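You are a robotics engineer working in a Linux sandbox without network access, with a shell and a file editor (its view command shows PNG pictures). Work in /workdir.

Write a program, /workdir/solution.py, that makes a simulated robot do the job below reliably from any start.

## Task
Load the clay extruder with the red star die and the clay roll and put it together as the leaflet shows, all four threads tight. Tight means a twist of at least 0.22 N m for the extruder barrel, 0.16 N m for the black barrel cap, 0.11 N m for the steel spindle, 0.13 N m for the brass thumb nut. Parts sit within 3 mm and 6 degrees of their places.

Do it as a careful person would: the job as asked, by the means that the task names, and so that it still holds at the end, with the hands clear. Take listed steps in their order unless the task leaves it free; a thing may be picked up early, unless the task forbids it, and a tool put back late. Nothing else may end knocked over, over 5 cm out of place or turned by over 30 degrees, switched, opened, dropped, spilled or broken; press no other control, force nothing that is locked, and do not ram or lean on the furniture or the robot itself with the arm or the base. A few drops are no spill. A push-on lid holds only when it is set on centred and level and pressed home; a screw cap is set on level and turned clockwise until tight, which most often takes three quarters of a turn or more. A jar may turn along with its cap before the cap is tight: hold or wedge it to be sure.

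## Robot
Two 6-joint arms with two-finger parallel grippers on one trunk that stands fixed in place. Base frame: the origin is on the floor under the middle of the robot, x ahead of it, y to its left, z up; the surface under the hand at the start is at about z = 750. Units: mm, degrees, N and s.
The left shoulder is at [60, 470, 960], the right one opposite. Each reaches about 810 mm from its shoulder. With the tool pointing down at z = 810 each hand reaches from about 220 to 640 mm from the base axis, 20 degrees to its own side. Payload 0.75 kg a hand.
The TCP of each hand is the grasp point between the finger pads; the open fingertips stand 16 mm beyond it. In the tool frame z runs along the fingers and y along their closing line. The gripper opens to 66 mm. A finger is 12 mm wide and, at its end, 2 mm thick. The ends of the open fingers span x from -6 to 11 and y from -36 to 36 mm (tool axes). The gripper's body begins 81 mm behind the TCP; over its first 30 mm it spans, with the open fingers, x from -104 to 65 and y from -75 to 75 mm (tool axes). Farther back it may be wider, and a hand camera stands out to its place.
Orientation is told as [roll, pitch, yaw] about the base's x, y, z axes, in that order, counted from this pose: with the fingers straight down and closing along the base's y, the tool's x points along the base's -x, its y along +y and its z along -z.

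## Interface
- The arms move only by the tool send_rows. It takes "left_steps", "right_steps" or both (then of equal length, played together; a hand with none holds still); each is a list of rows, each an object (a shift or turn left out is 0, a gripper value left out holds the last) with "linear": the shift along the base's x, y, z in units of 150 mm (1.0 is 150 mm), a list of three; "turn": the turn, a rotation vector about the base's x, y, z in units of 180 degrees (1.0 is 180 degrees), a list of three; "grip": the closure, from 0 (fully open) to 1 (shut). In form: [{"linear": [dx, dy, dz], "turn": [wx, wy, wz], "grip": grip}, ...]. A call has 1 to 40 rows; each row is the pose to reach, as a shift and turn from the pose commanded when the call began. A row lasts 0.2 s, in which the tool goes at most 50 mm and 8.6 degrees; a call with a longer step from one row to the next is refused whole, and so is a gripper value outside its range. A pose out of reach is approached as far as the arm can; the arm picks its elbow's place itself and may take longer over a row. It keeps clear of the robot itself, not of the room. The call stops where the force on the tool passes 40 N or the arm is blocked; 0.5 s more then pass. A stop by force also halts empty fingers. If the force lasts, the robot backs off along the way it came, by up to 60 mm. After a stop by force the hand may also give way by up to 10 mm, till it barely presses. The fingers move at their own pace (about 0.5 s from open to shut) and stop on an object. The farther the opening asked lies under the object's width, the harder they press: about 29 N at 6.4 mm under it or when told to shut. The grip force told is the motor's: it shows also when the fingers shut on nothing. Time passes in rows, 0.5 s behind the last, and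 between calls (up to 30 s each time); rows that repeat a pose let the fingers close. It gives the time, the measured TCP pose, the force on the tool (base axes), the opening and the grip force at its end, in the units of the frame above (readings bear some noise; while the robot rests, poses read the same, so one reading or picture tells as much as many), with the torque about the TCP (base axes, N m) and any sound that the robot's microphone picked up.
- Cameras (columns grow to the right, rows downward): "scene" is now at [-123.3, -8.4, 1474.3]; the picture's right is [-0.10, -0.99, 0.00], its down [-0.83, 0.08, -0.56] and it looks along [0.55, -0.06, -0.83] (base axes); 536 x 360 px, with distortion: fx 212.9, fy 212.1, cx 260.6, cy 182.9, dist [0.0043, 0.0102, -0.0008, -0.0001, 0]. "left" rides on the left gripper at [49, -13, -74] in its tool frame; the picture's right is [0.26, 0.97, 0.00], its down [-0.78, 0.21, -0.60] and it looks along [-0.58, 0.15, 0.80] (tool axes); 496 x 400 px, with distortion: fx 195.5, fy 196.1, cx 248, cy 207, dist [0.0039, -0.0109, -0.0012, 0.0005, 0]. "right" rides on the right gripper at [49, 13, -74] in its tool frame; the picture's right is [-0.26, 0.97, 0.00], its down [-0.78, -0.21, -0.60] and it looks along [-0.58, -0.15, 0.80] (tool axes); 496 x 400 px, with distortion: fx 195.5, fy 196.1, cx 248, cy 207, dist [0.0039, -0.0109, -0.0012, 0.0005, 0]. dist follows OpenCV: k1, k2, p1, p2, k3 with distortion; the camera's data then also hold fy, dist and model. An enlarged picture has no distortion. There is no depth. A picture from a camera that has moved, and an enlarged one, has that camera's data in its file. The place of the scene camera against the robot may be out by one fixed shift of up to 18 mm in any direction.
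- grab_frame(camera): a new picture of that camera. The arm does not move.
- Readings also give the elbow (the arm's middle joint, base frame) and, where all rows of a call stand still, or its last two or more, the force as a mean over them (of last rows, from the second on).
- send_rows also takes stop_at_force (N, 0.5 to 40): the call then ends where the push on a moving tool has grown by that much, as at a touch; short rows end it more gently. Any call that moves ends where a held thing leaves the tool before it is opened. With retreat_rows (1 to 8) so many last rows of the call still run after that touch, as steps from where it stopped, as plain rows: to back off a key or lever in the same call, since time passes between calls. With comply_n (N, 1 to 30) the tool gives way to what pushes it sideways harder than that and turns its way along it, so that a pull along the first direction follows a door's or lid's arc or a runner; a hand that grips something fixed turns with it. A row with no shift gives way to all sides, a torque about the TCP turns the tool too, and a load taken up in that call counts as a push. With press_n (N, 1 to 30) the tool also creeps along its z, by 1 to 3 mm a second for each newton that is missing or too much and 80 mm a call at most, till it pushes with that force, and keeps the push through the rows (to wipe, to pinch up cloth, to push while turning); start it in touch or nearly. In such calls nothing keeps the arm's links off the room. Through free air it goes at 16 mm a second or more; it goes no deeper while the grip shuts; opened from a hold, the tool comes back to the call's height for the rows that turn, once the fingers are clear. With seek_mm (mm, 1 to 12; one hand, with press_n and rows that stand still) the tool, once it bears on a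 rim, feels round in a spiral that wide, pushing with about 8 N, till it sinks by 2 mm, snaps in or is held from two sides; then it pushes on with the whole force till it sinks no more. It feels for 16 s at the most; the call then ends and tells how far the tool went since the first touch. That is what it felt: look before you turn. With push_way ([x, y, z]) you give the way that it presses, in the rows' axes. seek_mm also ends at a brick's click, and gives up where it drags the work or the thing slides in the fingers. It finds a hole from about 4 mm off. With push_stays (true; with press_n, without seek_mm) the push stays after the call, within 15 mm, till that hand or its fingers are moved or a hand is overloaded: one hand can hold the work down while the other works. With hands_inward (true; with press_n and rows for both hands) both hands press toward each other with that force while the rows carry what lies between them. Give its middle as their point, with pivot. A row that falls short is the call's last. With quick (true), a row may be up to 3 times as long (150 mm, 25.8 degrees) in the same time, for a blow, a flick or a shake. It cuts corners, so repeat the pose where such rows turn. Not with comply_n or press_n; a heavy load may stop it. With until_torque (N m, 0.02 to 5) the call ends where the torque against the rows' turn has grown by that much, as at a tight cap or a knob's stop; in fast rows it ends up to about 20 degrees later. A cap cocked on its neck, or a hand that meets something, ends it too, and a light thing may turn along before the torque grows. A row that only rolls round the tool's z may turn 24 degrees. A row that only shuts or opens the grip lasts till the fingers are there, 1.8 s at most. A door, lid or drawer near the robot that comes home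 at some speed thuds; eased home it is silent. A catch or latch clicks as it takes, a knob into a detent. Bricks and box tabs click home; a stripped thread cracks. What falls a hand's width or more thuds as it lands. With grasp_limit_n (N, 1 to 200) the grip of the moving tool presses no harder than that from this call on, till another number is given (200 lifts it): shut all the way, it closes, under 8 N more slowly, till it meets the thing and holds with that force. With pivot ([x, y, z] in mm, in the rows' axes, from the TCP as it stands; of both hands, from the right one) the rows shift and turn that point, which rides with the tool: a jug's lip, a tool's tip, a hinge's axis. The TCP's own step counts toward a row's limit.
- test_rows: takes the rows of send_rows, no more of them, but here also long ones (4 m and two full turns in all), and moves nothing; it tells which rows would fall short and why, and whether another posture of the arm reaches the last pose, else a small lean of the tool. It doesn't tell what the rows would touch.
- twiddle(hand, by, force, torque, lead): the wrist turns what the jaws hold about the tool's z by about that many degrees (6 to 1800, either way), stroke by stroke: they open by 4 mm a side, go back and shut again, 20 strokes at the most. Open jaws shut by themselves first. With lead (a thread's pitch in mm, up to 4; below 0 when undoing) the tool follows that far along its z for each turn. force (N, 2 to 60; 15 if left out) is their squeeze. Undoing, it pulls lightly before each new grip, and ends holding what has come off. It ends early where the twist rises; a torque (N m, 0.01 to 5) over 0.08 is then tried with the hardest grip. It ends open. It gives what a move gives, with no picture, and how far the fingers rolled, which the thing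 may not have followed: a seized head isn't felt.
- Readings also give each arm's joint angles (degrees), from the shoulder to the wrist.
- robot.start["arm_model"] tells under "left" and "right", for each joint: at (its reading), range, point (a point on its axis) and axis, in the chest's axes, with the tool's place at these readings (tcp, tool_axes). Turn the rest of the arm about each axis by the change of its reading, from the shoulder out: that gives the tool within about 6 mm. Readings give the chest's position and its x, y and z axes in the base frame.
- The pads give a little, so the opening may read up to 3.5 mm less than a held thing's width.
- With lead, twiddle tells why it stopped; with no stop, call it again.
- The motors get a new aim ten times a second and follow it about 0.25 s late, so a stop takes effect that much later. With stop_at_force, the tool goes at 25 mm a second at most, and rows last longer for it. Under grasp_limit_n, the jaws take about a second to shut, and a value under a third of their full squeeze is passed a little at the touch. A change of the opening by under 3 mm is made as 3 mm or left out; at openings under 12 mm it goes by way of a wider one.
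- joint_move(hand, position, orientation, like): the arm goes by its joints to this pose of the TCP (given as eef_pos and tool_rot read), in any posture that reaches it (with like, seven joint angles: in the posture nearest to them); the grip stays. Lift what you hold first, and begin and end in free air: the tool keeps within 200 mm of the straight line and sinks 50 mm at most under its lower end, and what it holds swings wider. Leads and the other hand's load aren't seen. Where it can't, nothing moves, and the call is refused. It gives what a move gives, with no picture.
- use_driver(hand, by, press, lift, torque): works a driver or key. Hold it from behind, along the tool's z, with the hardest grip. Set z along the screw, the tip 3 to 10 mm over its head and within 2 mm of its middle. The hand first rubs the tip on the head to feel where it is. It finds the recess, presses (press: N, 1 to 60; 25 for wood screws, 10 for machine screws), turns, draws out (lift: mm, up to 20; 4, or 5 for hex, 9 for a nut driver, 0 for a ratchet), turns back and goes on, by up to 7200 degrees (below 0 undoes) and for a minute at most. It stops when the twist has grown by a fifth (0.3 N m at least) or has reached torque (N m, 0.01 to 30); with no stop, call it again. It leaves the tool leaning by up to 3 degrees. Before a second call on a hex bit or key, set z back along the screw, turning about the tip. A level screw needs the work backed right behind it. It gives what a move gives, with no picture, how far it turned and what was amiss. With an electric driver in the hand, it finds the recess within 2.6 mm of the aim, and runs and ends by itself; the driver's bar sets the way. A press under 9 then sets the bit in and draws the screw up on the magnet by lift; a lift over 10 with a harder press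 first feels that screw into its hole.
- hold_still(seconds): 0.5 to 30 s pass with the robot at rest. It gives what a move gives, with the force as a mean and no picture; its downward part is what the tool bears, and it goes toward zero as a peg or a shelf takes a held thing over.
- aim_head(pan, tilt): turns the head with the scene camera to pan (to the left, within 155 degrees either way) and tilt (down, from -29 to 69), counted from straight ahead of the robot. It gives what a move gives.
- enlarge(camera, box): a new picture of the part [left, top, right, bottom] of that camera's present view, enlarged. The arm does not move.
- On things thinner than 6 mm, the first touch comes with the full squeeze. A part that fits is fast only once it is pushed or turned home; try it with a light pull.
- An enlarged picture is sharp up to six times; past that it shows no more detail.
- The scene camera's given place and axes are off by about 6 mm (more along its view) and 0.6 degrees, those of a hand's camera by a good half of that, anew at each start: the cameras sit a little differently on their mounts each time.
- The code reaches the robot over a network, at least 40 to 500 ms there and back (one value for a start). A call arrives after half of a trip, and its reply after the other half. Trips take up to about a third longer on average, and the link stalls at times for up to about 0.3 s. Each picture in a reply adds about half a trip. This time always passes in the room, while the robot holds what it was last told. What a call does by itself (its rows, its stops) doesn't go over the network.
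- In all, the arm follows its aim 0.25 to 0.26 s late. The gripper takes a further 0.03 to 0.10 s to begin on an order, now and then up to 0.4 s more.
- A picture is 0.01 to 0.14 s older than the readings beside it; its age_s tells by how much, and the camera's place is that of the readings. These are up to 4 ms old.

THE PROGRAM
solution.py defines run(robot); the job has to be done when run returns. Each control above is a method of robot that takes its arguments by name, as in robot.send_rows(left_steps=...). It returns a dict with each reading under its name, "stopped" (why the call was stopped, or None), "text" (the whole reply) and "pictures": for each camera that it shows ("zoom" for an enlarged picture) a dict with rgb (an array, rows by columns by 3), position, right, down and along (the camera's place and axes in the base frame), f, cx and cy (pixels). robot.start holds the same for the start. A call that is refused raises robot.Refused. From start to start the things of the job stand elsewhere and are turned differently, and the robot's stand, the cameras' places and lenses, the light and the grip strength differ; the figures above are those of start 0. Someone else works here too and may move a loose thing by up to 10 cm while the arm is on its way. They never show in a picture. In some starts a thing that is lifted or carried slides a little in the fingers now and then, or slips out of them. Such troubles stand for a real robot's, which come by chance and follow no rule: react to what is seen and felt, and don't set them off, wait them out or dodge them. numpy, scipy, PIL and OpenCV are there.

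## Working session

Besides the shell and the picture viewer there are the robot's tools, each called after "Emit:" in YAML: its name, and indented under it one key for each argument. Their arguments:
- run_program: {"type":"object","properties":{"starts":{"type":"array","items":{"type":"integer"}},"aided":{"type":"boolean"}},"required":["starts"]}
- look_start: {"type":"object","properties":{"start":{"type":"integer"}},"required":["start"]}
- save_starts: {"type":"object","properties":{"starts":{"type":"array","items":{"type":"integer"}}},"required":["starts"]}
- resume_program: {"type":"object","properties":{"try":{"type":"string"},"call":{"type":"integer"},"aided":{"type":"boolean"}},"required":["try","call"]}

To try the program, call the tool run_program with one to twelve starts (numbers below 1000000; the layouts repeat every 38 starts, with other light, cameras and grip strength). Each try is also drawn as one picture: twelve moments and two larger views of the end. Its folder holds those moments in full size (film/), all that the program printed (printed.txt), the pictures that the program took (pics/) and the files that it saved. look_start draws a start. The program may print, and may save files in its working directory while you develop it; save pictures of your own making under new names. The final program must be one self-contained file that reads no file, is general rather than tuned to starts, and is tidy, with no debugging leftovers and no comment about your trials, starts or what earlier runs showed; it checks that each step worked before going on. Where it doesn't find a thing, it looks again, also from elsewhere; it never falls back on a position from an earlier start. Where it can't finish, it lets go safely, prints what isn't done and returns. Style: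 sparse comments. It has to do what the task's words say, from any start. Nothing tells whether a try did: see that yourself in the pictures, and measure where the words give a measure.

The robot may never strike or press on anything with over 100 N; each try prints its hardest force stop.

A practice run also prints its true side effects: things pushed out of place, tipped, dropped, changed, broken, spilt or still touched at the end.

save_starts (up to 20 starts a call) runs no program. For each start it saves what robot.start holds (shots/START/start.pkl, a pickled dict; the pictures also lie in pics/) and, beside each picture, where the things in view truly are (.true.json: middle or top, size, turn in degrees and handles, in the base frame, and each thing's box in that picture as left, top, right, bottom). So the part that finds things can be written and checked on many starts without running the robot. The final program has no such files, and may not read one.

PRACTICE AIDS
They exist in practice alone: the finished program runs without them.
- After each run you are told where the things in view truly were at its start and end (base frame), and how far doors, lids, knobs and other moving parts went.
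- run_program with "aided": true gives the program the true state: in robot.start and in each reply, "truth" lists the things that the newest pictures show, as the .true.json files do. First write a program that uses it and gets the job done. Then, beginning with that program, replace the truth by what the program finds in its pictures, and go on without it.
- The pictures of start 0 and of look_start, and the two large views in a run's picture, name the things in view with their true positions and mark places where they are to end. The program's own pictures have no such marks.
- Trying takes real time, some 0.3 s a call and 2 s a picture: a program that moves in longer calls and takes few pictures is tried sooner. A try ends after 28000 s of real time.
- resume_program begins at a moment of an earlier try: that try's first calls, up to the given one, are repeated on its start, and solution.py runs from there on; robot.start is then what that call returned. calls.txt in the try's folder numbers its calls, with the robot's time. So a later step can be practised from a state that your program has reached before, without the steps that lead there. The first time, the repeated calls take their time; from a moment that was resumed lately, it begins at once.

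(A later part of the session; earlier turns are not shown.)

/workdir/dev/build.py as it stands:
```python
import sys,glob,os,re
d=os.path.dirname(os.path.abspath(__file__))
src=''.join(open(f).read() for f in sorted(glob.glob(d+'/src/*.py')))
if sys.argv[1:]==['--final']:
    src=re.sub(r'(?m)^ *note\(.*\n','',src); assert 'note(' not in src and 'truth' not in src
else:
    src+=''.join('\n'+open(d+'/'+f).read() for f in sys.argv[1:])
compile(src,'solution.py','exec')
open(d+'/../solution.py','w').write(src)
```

```bash
cd /workdir/dev; cat src/30_shapes.py src/50_room.py
```

```text
# ---------------------------------------------------------------- shapes and their edges in pictures

def circle(radius, z, count=None, x=0.0):
    """An edge as rows of a point and the step to the next one."""
    count = count or int(np.clip(radius * 2.4, 16, 48))
    a = np.linspace(0, 2 * np.pi, count, endpoint=False)
    cos, sin, step = np.cos(a), np.sin(a), 2 * np.pi * radius / count
    return np.c_[x + radius * cos, radius * sin, np.full(count, z), -step * sin, step * cos, np.zeros(count)]


def segment(a, b, step=3.0):
    a, b = np.array(a, float), np.array(b, float)
    count = int(np.clip(norm(b - a) / step, 4, 20))
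    return np.c_[a + np.outer((np.arange(count) + 0.5) / count, b - a), np.tile((b - a) / count, (count, 1))]


def rectangle(x0, x1, y0, y1, z):
    corners = [(x0, y0, z), (x1, y0, z), (x1, y1, z), (x0, y1, z)]
    return np.concatenate([segment(corners[k - 1], corners[k]) for k in range(4)])


class Solid:
    """A union of convex pieces, each given by its corner points."""

    def __init__(self, pieces):
        self.pieces = [np.array(piece, float) for piece in pieces]
        planes = [np.unique(ConvexHull(piece).equations.round(5), axis=0) for piece in self.pieces]
        self.starts = np.cumsum([0] + [len(p) for p in planes[:-1]])
        self.planes = np.concatenate(planes)
        self.corners = np.concatenate(self.pieces)
        self.middle = (self.corners.min(0) + self.corners.max(0)) / 2
        self.radius = norm(self.corners - self.middle).max()

    def gap(self, points):
        """A lower bound of each point's distance; negative inside."""
        heights = points @ self.planes[:, :3].T + self.planes[:, 3]
        return np.maximum.reduceat(heights, self.starts, axis=-1).min(-1)

    def hides(self, points, eye, grow=-0.15):
        near, far = (p @ self.planes[:, :3].T + self.planes[:, 3] - grow for p in (points, eye))
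        cut = near / np.where(near == far, 1e-9, near - far)
        enter = np.maximum.reduceat(np.where(near > 0, np.where(far > 0, 2, cut), 0), self.starts, axis=-1)
        leave = np.minimum.reduceat(np.where(far > 0, cut, 1), self.starts, axis=-1)
        return (enter < leave).any(-1)


def drum_corners(radius, low, high, x=0.0):
    return np.r_[circle(radius, low, 20, x), circle(radius, high, 20, x)][:, :3]


def block_corners(*limits):
    return np.array(list(itertools.product(limits[:2], limits[2:4], limits[4:])), float)


class Shape(Solid):
    """Drums (radius, low, high, x) and blocks (x0, x1, y0, y1, z0, z1), with further edges drawn on them."""

    def __init__(self, drums=(), blocks=(), marks=(), rounding=0.0, rims=True):
        self.drums = [tuple(drum) + (0.0,) * (4 - len(drum)) for drum in drums]
        super().__init__([drum_corners(*drum) for drum in self.drums] + [block_corners(*b) for b in blocks])
        lines = [(edges, 0 * UP, 0 * UP) for edges in marks]
        for radius, low, high, x in self.drums if rims else ():
            for z, face in ((low, -UP), (high, UP)):
                lines.append((circle(radius, z, x=x), circle(radius, 0)[:, :3] / radius, face))
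        for limits in np.reshape(blocks, (-1, 3, 2)) if rims else ():
            for axis, i, j in itertools.product(range(3), (0, 1), (0, 1)):
                along, one, other = np.roll(np.eye(3), -axis, 0)
                corner = one * limits[:, i] + other * limits[:, j]
                ends = [corner + along * limits[:, k] for k in (0, 1)]
                lines.append((segment(*ends), one * (2 * i - 1), other * (2 * j - 1)))
        self.edges = np.concatenate([edges for edges, _, _ in lines])
        self.faces = np.concatenate([np.stack(np.broadcast_arrays(edges[:, :3], a, b)[1:], 1) for edges, a, b in lines])
        beyond = self.edges[:, None, :3] + 0.5 * self.faces - 0.4 * self.faces[:, ::-1]
        self.faces *= rounding * (self.gap(beyond) > 0).all(1)[:, None, None]
        self.skin = self.spread_points(0.8)

    def spread_points(self, inset, step=4.0):
        """Points just under the surface."""
        low, high = self.corners.min(0), self.corners.max(0)
        step = max(step, self.radius / 11)
        axes = [np.linspace(a + inset, b - inset, int((b - a) / step) + 2) for a, b in zip(low, high)]
        points = np.stack(np.meshgrid(*axes), -1).reshape(-1, 3)
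        gap = self.gap(points)
        return points[(gap < -inset / 2) & (gap > -step)]

    def outline(self, eye):
        """The edge points that can be seen from there, with their directions."""
        facing = np.einsum("nij,nj->ni", self.faces, eye - self.edges[:, :3])
        shares = unit(np.where((facing > 0).all(1, keepdims=True), 1.0, np.abs(facing[:, ::-1])))
        edges, insets = [self.edges], [np.einsum("ni,nij->nj", shares - 1, self.faces)]
        for radius, low, high, x in self.drums:
            d = eye[:2] - [x, 0]
            if norm(d) > radius + 1:
                for a in np.arctan2(d[1], d[0]) + np.array([-1, 1]) * np.arccos(radius / norm(d)):
                    foot = [x + radius * np.cos(a), radius * np.sin(a)]
                    edges.append(segment(foot + [low], foot + [high]))
                    insets.append(0 * edges[-1][:, :3])
        edges, insets = np.concatenate(edges), np.concatenate(insets)
        return np.c_[edges[:, :3] + insets, edges[:, 3:]][~self.hides(edges[:, :3], eye)]


def detail(whole, shape):
    """A piece of a larger solid, to be fitted by itself."""
    shape.hides = whole.hides
    return shape


def tapered_square(*levels):
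    """Corners and edges of a post with these (half width, height)."""
    rings = [[(x * half, y * half, z) for x, y in ((1, 1), (-1, 1), (-1, -1), (1, -1))] for half, z in levels]
    edges = [segment(ring[k - 1], ring[k], 1.2) for ring in rings for k in range(4)]
    edges += [segment(a, b, 1.0) for low, high in zip(rings, rings[1:]) for a, b in zip(low, high)]
    return np.reshape(rings, (-1, 3)), edges


def in_sight(view, points, screens):
    """Which points are in the picture and not behind one of the screens, each a solid and its pose."""
    free = (view.margin(view.project(points)) > 3) & ((points - view.eye) @ view.pose[:3, 2] > 5)
    for solid, T in screens:
        if free.any():
            back = inv(T)
            free[free] = ~solid.hides(carry(back, points[free]), carry(back, view.eye), grow=0.8)
    return free


def drawn(shape, T, view, screens=()):
    """Visible edge points in the shape's frame, their pixels, the normals there and their shares of the whole."""
    edges = shape.outline(carry(inv(T), view.eye))
    edges = edges[in_sight(view, carry(T, edges[:, :3]), screens)]
    uv = view.project(carry(T, edges[:, :3]))
    along = view.project(carry(T, edges[:, :3] + 0.02 * edges[:, 3:])) - uv
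    return edges[:, :3], uv, unit(along)[:, ::-1] * [1, -1], norm(along) / max(norm(along).sum(), 1e-9)


def pixels_per_mm(view, points):
    return view.focal[0] / np.maximum((points - view.eye) @ view.pose[:3, 2], 10)


def shading(view):
    """Brightness and colour channels in which a step of 1 is a clear edge."""
    if not hasattr(view, "shading"):
        log = np.log(cv2.GaussianBlur(view.rgb.astype(np.float32), (0, 0), 0.7) + 25)
        view.shading = np.dstack([5 * log.mean(2), 9 * (log[..., 0] - log[..., 1]), 7 * (log[..., 1] - log[..., 2])])
    return view.shading


def nearest_edges(view, uv, normals, reach, length):
    """Offset along each normal to the likeliest edge, and that edge's strength between 0 and 1."""
    offsets = np.arange(-np.ceil(reach) - 5, np.ceil(reach) + 5.1, 0.5)
    line = uv[:, None] + normals[:, None] * offsets[:, None]
    aside = length * normals[:, None, ::-1] * [1, -1]
    halves = [sum(view.sample(line + k * way * aside, shading(view)) for k in (0.35, 1)) / 2 for way in (1, -1)]
    sharp, soft = (gaussian_filter1d(halves, s, axis=2, order=1, mode="nearest") for s in (1.4, 7.0))
    step = 9 * np.sqrt(np.maximum((sharp - 0.7 * soft).prod(0).sum(-1), 0))
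    middle, before, after = step[:, 1:-1], step[:, :-2], step[:, 2:]
    strength = middle / (middle + 0.5) * ((middle >= before) & (middle >= after)) * (np.abs(offsets[1:-1]) <= reach)
    best = (strength * np.exp(-0.7 * (offsets[1:-1] / reach) ** 2)).argmax(1)
    b, m, a, s = (v[np.arange(len(uv)), best] for v in (before, middle, after, strength))
    return offsets[1:-1][best] + 0.25 * np.clip((b - a) / np.minimum(b - 2 * m + a, -1e-6), -1, 1), s


def fit_shape(shape, T, view, screens, spread, reaches, axes=np.eye(3)):
    """Fits a pose to edges; spread holds the prior's turns and shifts along the axes.

    Gives the share of the visible edges that the picture bears out, also in the worst direction, and the pose."""
    prior, basis = T, np.kron(np.eye(2), axes)
    H = basis / np.square(spread) @ basis.T
    for reach in reaches:
        points, uv, normals, shares = drawn(shape, T, view, screens)
        if len(points) < 8:
            return 0.0, T
        scales = pixels_per_mm(view, carry(T, points))
        scale = min(np.median(scales), 6.0)
        zoom, pixels = np.maximum(scales / scale, 0.8), max(reach * scale, 1.5)
        offset, strength = nearest_edges(view, uv, normals * zoom[:, None], pixels, np.clip(scale, 1.2, 4))
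        target, noise = np.sum(uv * normals, 1) + offset * zoom, pixels * zoom / 3
        for _ in range(4):
            centre, world = carry(T, shape.middle), carry(T, points)
            uv = view.project(world)
            slope = np.stack([np.sum((view.project(world + 0.1 * d) - uv) * normals, 1) for d in np.eye(3)], 1) * 10
            J, r = np.c_[np.cross(world - centre, slope) * np.pi / 180, slope], target - np.sum(uv * normals, 1)
            weighted = J * (strength / (1 + (r / noise) ** 2) ** 2 / (2 * noise) ** 2)[:, None]
            back = np.r_[turn_between(T, prior), carry(prior, shape.middle) - centre]
            x = np.linalg.solve(H + weighted.T @ J, H @ back + weighted.T @ r)
            T = nudged(T, x[3:], x[:3], centre)
    hits = np.clip(2.6 * strength - 0.35, 0, 1) * (np.abs(r) < 2.6 * noise)
    borne, every, few = (normals.T * hits * shares) @ normals, (normals.T * shares) @ normals, np.eye(2) / len(hits)
    worst = np.linalg.eigvals(np.linalg.solve(every + few, borne + hits @ shares * few)).real.min()
    return (hits @ shares + worst) / 2, T


def pooled(field, stride, pad):
    size = (stride + 1) | 1
    field = cv2.GaussianBlur(cv2.dilate(field, np.ones((size, size), np.uint8)), (0, 0), 0.4 * stride)
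    return np.pad(field[::stride, ::stride], pad)


def edge_fields(view):
    """Edge strength in eight directions."""
    if not hasattr(view, "fields"):
        sharp = 0.6 * (shading(view) - 0.7 * cv2.GaussianBlur(shading(view), (0, 0), 3.5))
        gx, gy = cv2.Sobel(sharp, -1, 1, 0), cv2.Sobel(sharp, -1, 0, 1)
        xx, xy, yy = ((a * b).sum(2) for a, b in ((gx, gx), (gx, gy), (gy, gy)))
        step, angle = np.sqrt(xx + yy), np.arctan2(2 * xy, xx - yy)
        strength = step ** 2 / (step ** 2 + 0.16) * (step > 0.75 * cv2.dilate(step, np.ones((5, 5), np.uint8)))
        view.fields = [(strength * np.maximum(np.cos(angle - k * np.pi / 4), 0) ** 3).astype(np.float32)
                       for k in range(8)]
    return view.fields


def search(shape, poses, view, screens, span, step, paint=None, across=UP):
    """Slides each pose's outline over the picture. Gives (score, pose moved square to `across`), best first."""
    scale = pixels_per_mm(view, carry(poses[0], shape.middle))
    stride = max(int(round(step * scale)), 1)
    cells = int(span * scale / stride) + 1
    fields = [pooled(field, stride, cells + 1) for field in edge_fields(view)]
    fields = [field - 0.7 * cv2.blur(field, (13, 13)) for field in fields]
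    if paint is not None:
        fields.append(np.pad(cv2.blur(paint, (stride, stride))[::stride, ::stride], cells + 1))
    windows = np.lib.stride_tricks.sliding_window_view(np.array(fields), (2 * cells + 1,) * 2, axis=(1, 2))

    def around(layers, uv):
        column, row = np.round(uv / stride).astype(int).T + 1
        return windows[layers, row, column]

    found = []
    for T in poses:
        _, uv, normals, shares = drawn(shape, T, view, screens)
        if len(uv) < 12:
            continue
        ways = np.round(np.arctan2(normals[:, 1], normals[:, 0]) * 8 / np.pi).astype(int) % 8
        score = np.tensordot(shares, around(ways, uv), 1)
        if paint is not None:
            skin = carry(T, shape.skin[::len(shape.skin) // 90 + 1])
            score = score + 0.4 * around(8, np.clip(view.project(skin), 0, view.size - 1)).mean(0)
        moved = (np.array(np.unravel_index(score.argmax(), score.shape))[::-1] - cells) * stride
        middle = carry(T, shape.middle)
        ray = view.ray(view.project(middle) + moved)
        found.append((score.max(), pose(view.eye + ray * ((middle - view.eye) @ across) / (ray @ across) - middle) @ T))
    return sorted(found, key=lambda pair: -pair[0])


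class Look:
    """A picture and the solids that hide things in it. Poses are sought square to `across`, fitted along `axes`."""

    def __init__(self, view, screens, across=UP, axes=np.eye(3)):
        self.view, self.screens, self.across, self.axes = view, screens, across, axes

    def fit(self, shape, T, spread, reaches=(2.5, 1.5, 0.8, 0.45)):
        return fit_shape(shape, T, self.view, self.screens, spread, reaches, self.axes)

    def find(self, shape, guesses, span, spread):
        """(support, pose) of the best fit within span of a guess; the first guess is favoured."""
        found = [T for some in (guesses[:1], guesses[1:]) if some for _, T in search(
            shape, some, self.view, self.screens, span, 0.6, across=self.across)[:min(4 + len(some) // 8, 16)]]
        fits = [self.fit(shape, T, spread) for T in found + guesses[:1]]
        counts = [len(drawn(shape, T, self.view, self.screens)[0]) for _, T in fits]
        fits = [(support * min(count / 30, 1) ** 0.5, T) for (support, T), count in zip(fits, counts)]

        def merit(fit):
            moved = norm(carry(fit[1], shape.middle) - carry(guesses[0], shape.middle))
            return fit[0] - min(0.008 * (moved + norm(turn_between(guesses[0], fit[1]))), 0.1)

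        return max(fits, key=merit)


# ---------------------------------------------------------------- what is in the way

def loft(near, far):
    """Corners between two rectangles, each (x0, x1, y0, y1, z)."""
    return np.array([[(x, y, r[4]) for x in r[:2] for y in r[2:4]] for r in (near, far)], float).reshape(8, 3)


def lattice(corners, step):
    """Points over the faces of a loft."""
    box = corners.reshape(2, 2, 2, 3)
    counts = [int(norm(np.diff(box, axis=k)).max() / step) + 2 for k in range(3)]
    t = np.stack(np.meshgrid(*(np.linspace(0, 1, n) for n in counts)), -1).reshape(-1, 3)
    t = t[((t == 0) | (t == 1)).any(1)]
    a, b, c = (np.c_[1 - t[:, k], t[:, k]] for k in range(3))
    return np.einsum("ni,nj,nk,ijkd->nd", a, b, c, box)


FINGER_CUTS = (-3.5, 8.5, 0, 2, 16), (-11, 19, 1.5, 13, -30), (-13, 27, 4, 24, -42), (-19, 40, 7, 25, -81)
FINGER_LOFTS = [loft(near, far) for near, far in zip(FINGER_CUTS, FINGER_CUTS[1:])]
BODY_LOFTS = [loft((-30, 35, -75, 75, -81), (-30, 35, -75, 75, -125)),
              loft((-106, -30, -32, 32, -81), (-114, -30, -34, 34, -155)),
              loft((35, 66, -35, 35, -66), (35, 70, -35, 35, -115)),
              loft((-40, 40, -42, 42, -125), (-35, 35, -35, 35, -235))]
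FINGERS = [Solid([corners * [1, side, 1] for corners in FINGER_LOFTS]) for side in (1, -1)]
BODY = Solid(BODY_LOFTS)
FINGER_POINTS = np.concatenate([lattice(corners, step) for corners, step in zip(FINGER_LOFTS, (9, 20, 22))])
BODY_POINTS = np.concatenate([lattice(corners, 30) for corners in BODY_LOFTS])
FOREARM_SOLID = Solid([block_corners(-32, 32, -32, 32, -30, FOREARM)])
PLATFORM = Solid([block_corners(-360, 126, -700, 700, -360, -123)])
BOARD_SOCKET = Solid([drum_corners(13, 0, 16)])
LEAFLET_FOOT = Shape([], [(0, 2, -210, 210, 0, 45)],
                     [segment((0, y, 0), end) for y in (-210, 210) for end in ((0, 0, 0), (0, y, 70))], rims=False)
LEAFLET = Solid([loft((-12, 200, -218, 218, 0), (118, 200, -218, 218, 272))])


def finger_screens(tool, width):
    return [(finger, tool @ shift(y=side * width / 2)) for finger, side in zip(FINGERS, (1, -1))]


def hand_points(width):
    """Points over the gripper in the tool frame, and the room that each needs."""
    finger = FINGER_POINTS + [0, width / 2, 0]
    points = np.r_[finger, finger * [1, -1, 1], BODY_POINTS]
    return points, np.minimum(0.08 * (FINGER_TIP - points[:, 2]), 10)


class Room:
    """The furniture and the places of the things."""

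    def __init__(self, frame, arms):
        self.frame, self.arms = frame, arms
        self.ground = [(Solid([block_corners(-200, 900, -900, 900, -90, TABLE_Z - BOARD_Z)]), frame),
                       (Solid([block_corners(-160, 160, -400, 400, -20, 0)]), frame)]
        self.fixed = [(BOARD_SOCKET, frame @ shift(100, -260))]
        self.places = {}

    def terraces(self):
        """The raised flats on which things can lie, each the pose of its top and its half sizes."""
        stand = [(self.places[STAND] @ shift(z=12), (77, 57))] if STAND in self.places else []
        return [(self.frame, BOARD_HALF)] + stand

    def clearance(self, shape, T, moves=np.zeros((1, 3))):
        """How high a thing hovers after each of the moves."""
        points = carry(T, np.r_[shape.edges[::2, :3], shape.corners]) + moves[:, None]
        floor = np.full(points.shape[:2], TABLE_Z)
        for top, half in self.terraces():
            floor[(np.abs(carry(inv(top), points)[..., :2]) < half).all(-1)] = top[2, 3]
        return (points[..., 2] - floor).min(1)

    def edge_near(self, point, within):
        """A pose on the nearest edge of a terrace with its x toward the drop, if an edge is that near."""
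        nearest = (within, None)
        for top, half in self.terraces():
            local = carry(inv(top), point)[:2]
            beyond = np.abs(local) - half
            outward = np.sign(local) * np.eye(2)[beyond.argmax()]
            edge = top @ shift(*(local - beyond.max() * outward)) @ spin(2, heading(outward))
            nearest = min(nearest, (abs(beyond.max()), edge), key=first)
        return nearest[1]

    def tipped(self, poses, spot, within, tilts):
        """These poses tipped over an edge near the spot."""
        edge = self.edge_near(spot, within)
        return [] if edge is None else [nudged(T, turn=edge[:3, 1] * tilt, about=spot) for T in poses for tilt in tilts]

    def things(self, but=()):
        return [(kind.shape, T) for kind, T in self.places.items() if kind not in but]

    def obstacles(self, arm, but=(), parked=False):
        left, right = (carry(each.base(), shoulder(each.side)) for each in self.arms)
        platform = pose((left + right) / 2, (0, 0, heading(left - right) - 90))
        solids = self.ground + self.fixed + self.things(but) + [(PLATFORM, platform)]
        for other in self.arms:
            if other is not arm and not parked:
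                solids += finger_screens(other.tool, other.width) + [(BODY, other.tool)]
                solids.append((FOREARM_SOLID, other.base() @ links(other.side, other.joints)[1]))
        return solids

    @staticmethod
    def gaps(points, needs, solids, most=30.0):
        """The least room to spare for each set of points."""
        spare = np.full(points.shape[:-1], most)
        for solid, T in solids:
            local = carry(inv(T), points)
            near = ((local > solid.corners.min(0) - most) & (local < solid.corners.max(0) + most)).all(-1)
            if near.any():
                spare[near] = np.minimum(spare[near], solid.gap(local[near]))
        return (spare - needs).min(-1)

    def arm_gaps(self, arm, q, width, solids, load=None):
        _, elbow, wrist, tool = (arm.base() @ T for T in links(arm.side, np.atleast_2d(q)))
        points, needs = hand_points(width)
        if load is not None:
            points, needs = np.r_[points, load], np.r_[needs, np.zeros(len(load))]
        points = np.einsum("nij,pj->npi", tool[:, :3, :3], points) + tool[:, None, :3, 3]
        forearm = np.stack([wrist[:, :3, 3] * (1 - t) + elbow[:, :3, 3] * t for t in (0.2, 0.4, 0.6)], 1)
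        return np.minimum(self.gaps(points, needs, solids), self.gaps(forearm, 30.0, solids, 60.0))

    def passable(self, arm, a, b, ends, margin):
        """Whether the arm can swing from a to b; it may pass closer to things near the ends of its whole way."""
        q = np.r_[ends, np.linspace(a, b, int(np.max(np.abs(b - a) / [1.5, 1.5, 1.5, 4, 4, 7])) + 2)]
        gaps, where = self.arm_gaps(arm, q, arm.width, self.obstacles(arm), arm.load()), forward(arm.side, q)[:, :3, 3]
        wanted = np.minimum(*(gaps[k] - 1.5 + margin / 140 * norm(where - where[k]) for k in (0, 1)))
        return (gaps >= np.minimum(wanted, margin)).all()

    def route(self, arm, goal):
        """Postures by which the arm gets there without touching anything."""
        ends = np.array([arm.joints, goal])
        if self.passable(arm, *ends, ends, 14):
            return [goal]
        stops = np.array([q for end in (*ends, ends.mean(0)) for q in self.postures_above(arm, end)])
        wrists_kept = [np.c_[stops[:, :3], np.tile(end[3:], (len(stops), 1))] for end in ends]
        stops = np.concatenate([stops, arm.trail[-6:], *wrists_kept])
        stops = np.r_[ends, np.unique(stops[within_limits(stops) & (np.abs(stops[:, 4]) > 5)], axis=0)]
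        gaps = self.arm_gaps(arm, stops, arm.width, self.obstacles(arm), arm.load())
        for margin in (14, 6):
            free = stops[gaps >= min(gaps[:2].min(), margin)]
            way = shortest_way(np.abs(free[:, None] - free) @ [3, 3, 3, 1, 1, 0.5] + 40,
                               lambda a, b: self.passable(arm, free[a], free[b], ends, margin))
            if way:
                return free[way]
        raise Trouble(f"no free way for the {arm.name} arm")

    @staticmethod
    def postures_above(arm, q):
        tool = arm.tool_at(q)
        back = unit((shoulder(arm.side) - tool[:3, 3]) * [1, 1, 0])
        for lift in (8, 18, 32):
            yield q - [0, lift, 0, 0, 0, 0]
        for up, away, aside in ((50, 0, 0), (50, 60, 0), (120, 30, 0), (130, 130, 0), (230, 80, 0),
                                (40, 40, 80), (40, 40, -80)):
            yield arm.posture_near(nudged(tool, up * UP + away * back + aside * np.cross(UP, back)), q)
        yield np.r_[q[0], arm.home[1:]]


def shortest_way(lengths, passable):
    """The nodes that lead from node 0 to node 1; an edge is tested only when it is needed."""
    checked = set()
    for _ in range(500):
        distances, nexts = dijkstra(lengths, indices=1, return_predecessors=True)
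        if np.isinf(distances[0]):
            break
        way = [0]
        while way[-1] != 1:
            way.append(nexts[way[-1]])
        for a, b in zip(way, way[1:]):
            if (a, b) not in checked and not passable(a, b):
                lengths[a, b] = lengths[b, a] = np.inf
                break
            checked.add((a, b))
        else:
            return way[1:]
    return None


def within_limits(q, margin=3.0):
    with np.errstate(invalid="ignore"):
        return ((q > JOINT_LOW + margin) & (q < JOINT_HIGH - margin)).all(-1)
```

```bash
cd /workdir/dev; cat src/60_survey.py
```

```text
# ---------------------------------------------------------------- finding the things with the scene camera

def paints(rgb, wood):
    """Where each colour is, judged against the board's wood. Glare pulls every colour toward white."""
    light, red, yellow = (a - b for a, b in zip(tones(cv2.GaussianBlur(rgb, (0, 0), 0.7)), tones(wood)))
    tint, burnt = red - 0.68 * yellow, rgb.min(2) > 205
    neutral = (yellow < -0.12) & (red > -0.26) & (red < 0.05) | burnt
    brass = (yellow > 0.18) & (red < 0.6 * yellow) | (tint < -0.09) & (red > -0.33) & (light > 0.1)
    dark = (light < -0.45) & (yellow < -0.05) & (red > -0.27) & (red < 0.05)
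    masks = {"green": (tint < -0.11) & (red + 0.3 * yellow < -0.35),
             "red": (tint > 0.14) & (yellow < -0.21) & (yellow > -0.5),
             "clay": (tint > 0.12) & (yellow > -0.24) & (yellow < 0.6 * red - 0.11),
             "orange": (red > 0.12) & (red > 0.6 * yellow) & (yellow > 0.6 * red - 0.13),
             "brass": brass + 0.5 * burnt * ~brass,
             "yellow": brass | (red < -0.09) & (red > -0.36) & (yellow > -0.14) & (light > -0.5),
             "black": dark | neutral & (light < -0.27) & (red > -0.23),
             "white": neutral & (light > -0.05),
             "pale": (yellow < -0.09) & (red > -0.33) & (light > -0.8),
             "paper": (yellow < -0.08) & (red > -0.24) & (light > -0.4),
             "grey": neutral & (light > -1.1),
             "blue": yellow < -0.6}
    return {name: (mask * (rgb.max(2) > 0)).astype(np.float32) for name, mask in masks.items()}


def footprint(view, solid, T, grow=0):
    mask = np.zeros(view.size[::-1], np.uint8)
    for piece in solid.pieces:
        uv = np.clip(view.project(carry(T, piece)), -9999, 9999)
        cv2.fillConvexPoly(mask, cv2.convexHull(uv.round().astype(np.int32)), 1)
    return cv2.dilate(mask, np.ones((2 * grow + 1,) * 2, np.uint8)) > 0


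def faces_back(view, screens, stand):
    """Whether the dark face of the stop is at the wrong end of the rails, or is missing at the right one."""
    evidence = 0.0
    for sign, T in ((1, stand), (-1, stand @ spin(2, 180))):
        eye = carry(inv(T), view.eye) - (0, 43, 12)
        bands = [carry(T @ pose((0, 43.2 + 2.7 * np.sign(eye[1]), z), (90, 0, 0)), plane_grid((22, 1.5), 1.0, 0.0))
                 for z in (8.5, 15.5)]
        free = in_sight(view, np.reshape(bands, (-1, 3)), screens + [(BRIDGE, T)])
        if abs(eye[1]) > 0.3 * norm(eye) and free.mean() > 0.7:
            floor, face = (np.median(tones(view.sample(view.project(band)))[0]) for band in bands)
            evidence += sign * (floor - face - 0.35)
    note("stop", evidence)
    return evidence < -0.05


def top_view(tiles, frame, low=(-260, -680), high=(400, 680)):
    """The tiles joined into one view straight down, at a pixel a millimetre on the board."""
    eye, axes = carry(inv(frame), tiles[0].eye), frame[:3, :3].T
    view = View({"rgb": np.zeros((high[0] - low[0], high[1] - low[1], 3), np.uint8), "f": eye[2],
                 "cx": high[1] - eye[1], "cy": high[0] - eye[0], "position": tiles[0].eye,
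                 "right": -axes[1], "down": -axes[0], "along": -axes[2]})
    y, x = np.meshgrid(high[1] - np.arange(view.size[0]), high[0] - np.arange(view.size[1]))
    grid, best = carry(frame, np.stack([x, y, 0 * x], -1)), np.zeros(x.shape)
    for tile in tiles:
        uv = tile.project(grid)
        better = tile.margin(uv) > best
        view.rgb[better], best[better] = tile.sample(uv)[better], tile.margin(uv)[better]
    return view


class Survey:
    """Finds things by colour and outline in one view."""

    def __init__(self, room, view, wood):
        self.room, self.view = room, view
        self.paints = paints(view.rgb, wood)
        self.screens, self.scores = [], {}
        v, u = np.indices(view.size[::-1])
        rays = np.dstack([(np.dstack([u, v]) - view.centre) / view.focal, np.ones(u.shape)]) @ view.pose[:3, :3].T
        ground = view.eye + rays * (TABLE_Z - view.eye[2]) / np.minimum(rays[..., 2:], -0.01)
        ahead, aside, _ = np.moveaxis(carry(inv(room.frame), ground), -1, 0)
        known = erode(view.rgb.max(2) > 0, 13)
        view.fields = [field * known for field in edge_fields(view)]
        self.open = known & (ahead > -200) & (ahead < 390) & (np.abs(aside) < np.minimum(650, 630 + ahead))
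        self.behind_board = ahead > BOARD_HALF[0] + 20
        for solid, T in room.fixed:
            self.explain(solid, T)

    def explain(self, solid, T):
        self.screens.append((solid, T))
        self.open &= ~footprint(self.view, solid, T, 3)
        covered = footprint(self.view, solid, T, 1)
        for paint in self.paints.values():
            paint[covered] = 0

    def find_leaflet(self):
        lean, view = spin(1, 26), copy.copy(self.view)
        view.fields = [field * self.behind_board for field in view.fields]
        poses = [self.room.frame @ pose((225, 0, TABLE_Z - BOARD_Z), (0, 0, yaw)) @ lean for yaw in range(-14, 15)]
        found = search(LEAFLET_FOOT, poses, view, (), 90, 2, self.paints["paper"])
        place = found[0][1] @ inv(lean)
        self.room.fixed.append((LEAFLET, place))
        self.explain(LEAFLET, place)

    def grounded(self, shape, T):
        """Slides the pose along the line of sight till it rests."""
        ray = carry(T, shape.middle) - self.view.eye
        moves = np.outer(np.arange(-40, 80, 0.5), ray / ray[2])
        return pose(moves[(self.room.clearance(shape, T, moves) > -0.3).argmax()]) @ T

    def lowest(self, kind, T):
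        """The pose as it rests; a long flat thing that reaches over an edge lies with its middle lowest."""
        shape, poses = kind.shape, [T]
        if kind.period:
            flat = nudged(T, turn=np.degrees(np.cross(T[:3, 2], UP)), about=carry(T, shape.middle))
            poses += self.room.tipped([flat], carry(T, shape.middle), shape.radius, range(0, 15, 2))
        poses = [self.grounded(shape, T) for T in poses]
        return min(poses, key=lambda G: carry(G, shape.middle)[2] - 1.5 * (G is poses[0]))

    def guesses(self, kind, spot, rests):
        poses, within = kind.lyings(spot, rests), min(kind.shape.radius, 30)
        return poses + self.room.tipped(filter(kind.upright, poses), spot, within, (-10, 15, 30, 45))

    def judge(self, kind, T):
        """Refines a guess; gives how well the picture bears it out, and the pose."""
        shape, loose = kind.shape, kind is not STAND
        tilt = 8 if loose and self.room.edge_near(carry(T, shape.middle), shape.radius / 1.5) is not None else 0.2
        T = self.lowest(kind, T) if loose else shift(z=BOARD_Z - T[2, 3]) @ T
        support, T = fit_shape(shape, T, self.view, self.screens, (tilt, tilt, 6, 5, 5, 0.3), (4, 2.5, 1.6))
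        T = self.lowest(kind, T) if loose else T
        skin = carry(T, shape.skin)
        free = in_sight(self.view, skin, self.screens)
        if free.mean() < 0.25:
            return 0.0, T
        colour = self.view.sample(self.view.project(skin[free])[None], self.paints[kind.colour]).mean()
        body, halo = footprint(self.view, shape, T, 2), footprint(self.view, shape, T, 6)
        spill = self.paints[kind.colour][halo & ~body].mean()
        support *= 1.0 if min(abs(T[2, 2] - rest[2, 2]) for rest in kind.rests) < 0.06 else 0.93
        return support * (0.3 + 0.7 * min(1.3 * colour, 1)) * (1 - spill) * min(free.mean() + 0.4, 1), T

    def spots(self, kind, count):
        """Middles of clusters of edges, those of the right colour first."""
        size = int(1.4 * kind.shape.radius * pixels_per_mm(self.view, self.room.frame[:3, 3])) | 1
        ways = [cv2.blur(field * (field > 0.3) * self.open, (size, size)) for field in edge_fields(self.view)]
        rounded = sum(ways) - np.abs(sum(way * np.exp(0.25j * np.pi * k) for k, way in enumerate(ways))) / 0.8
        paint = self.paints[kind.colour]
        around = np.maximum(cv2.blur(paint, (3 * size, size)), cv2.blur(paint, (size, 3 * size)))
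        paint = np.maximum(cv2.blur(paint * self.open, (size, size)) - around, 0)
        density = cv2.GaussianBlur(np.sqrt(np.maximum(rounded + 0.2 * sum(ways), 0)) * (paint + 0.06), (0, 0), size / 6)
        height = BOARD_Z + carry(kind.rests[0], kind.shape.middle)[2]
        for _ in range(count):
            _, peak, _, uv = cv2.minMaxLoc(density)
            if peak < 0.003:
                break
            cv2.circle(density, uv, size, 0, -1)
            ray = self.view.ray(np.array(uv))
            yield self.view.eye + ray * (height - self.view.eye[2]) / ray[2]

    def find(self, kind, last=None):
        """(score, pose); the place where the thing was last seen has the benefit of the doubt."""
        best = (0.0, None) if last is None else self.judge(kind, last)
        if best[0] > 0.55:
            return best[0] + 0.25, best[1]
        for rests, trust in ((kind.rests[:1], 1.0), (kind.rests[1:], 0.88)):
            for rank, spot in enumerate(self.spots(kind, 12) if rests and best[0] < 0.7 else ()):
                found = search(kind.shape, self.guesses(kind, spot, rests), self.view, (),
                               10 + kind.shape.radius / 3, 2, self.paints[kind.colour])
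                judged = [self.judge(kind, T) for _, T in found[:6 if kind is STAND else 3]]
                best = max([best] + [(trust * score, T) for score, T in judged], key=first)
                if best[0] > (0.85 if rank < 5 else 0.55):
                    break
        return best

    def find_all(self, kinds, least):
        """Places of these things; the clearest are settled first, so that no spot is taken twice."""
        places = {}
        for wanted in (0.65, least):
            found = {kind: self.find(kind, self.room.places.get(kind)) for kind in kinds if kind not in places}
            while found and max(map(first, found.values())) > wanted:
                kind = max(found, key=lambda kind: found[kind][0])
                note("survey", kind, *found[kind])
                self.scores[kind], places[kind] = found.pop(kind)
                self.explain(kind.shape, places[kind])
                covered = footprint(self.view, kind.shape, places[kind])
                for other, (_, T) in list(found.items()):
                    if T is not None and (covered & footprint(self.view, other.shape, T)).any():
                        found[other] = self.find(other, T)
        return places
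```

```bash
cd /workdir/dev; cp -r src src_v15; python3 build.py --final; wc -l ../solution.py; python3 -c "import ast;ast.parse(open('../solution.py').read())"; grep -n "truth\|open(\|imwrite\|pickle" ../solution.py | head; df -h /workdir | tail -1
```

```text
2399 ../solution.py
/dev/vda        252G   41G   41G  50% /
```

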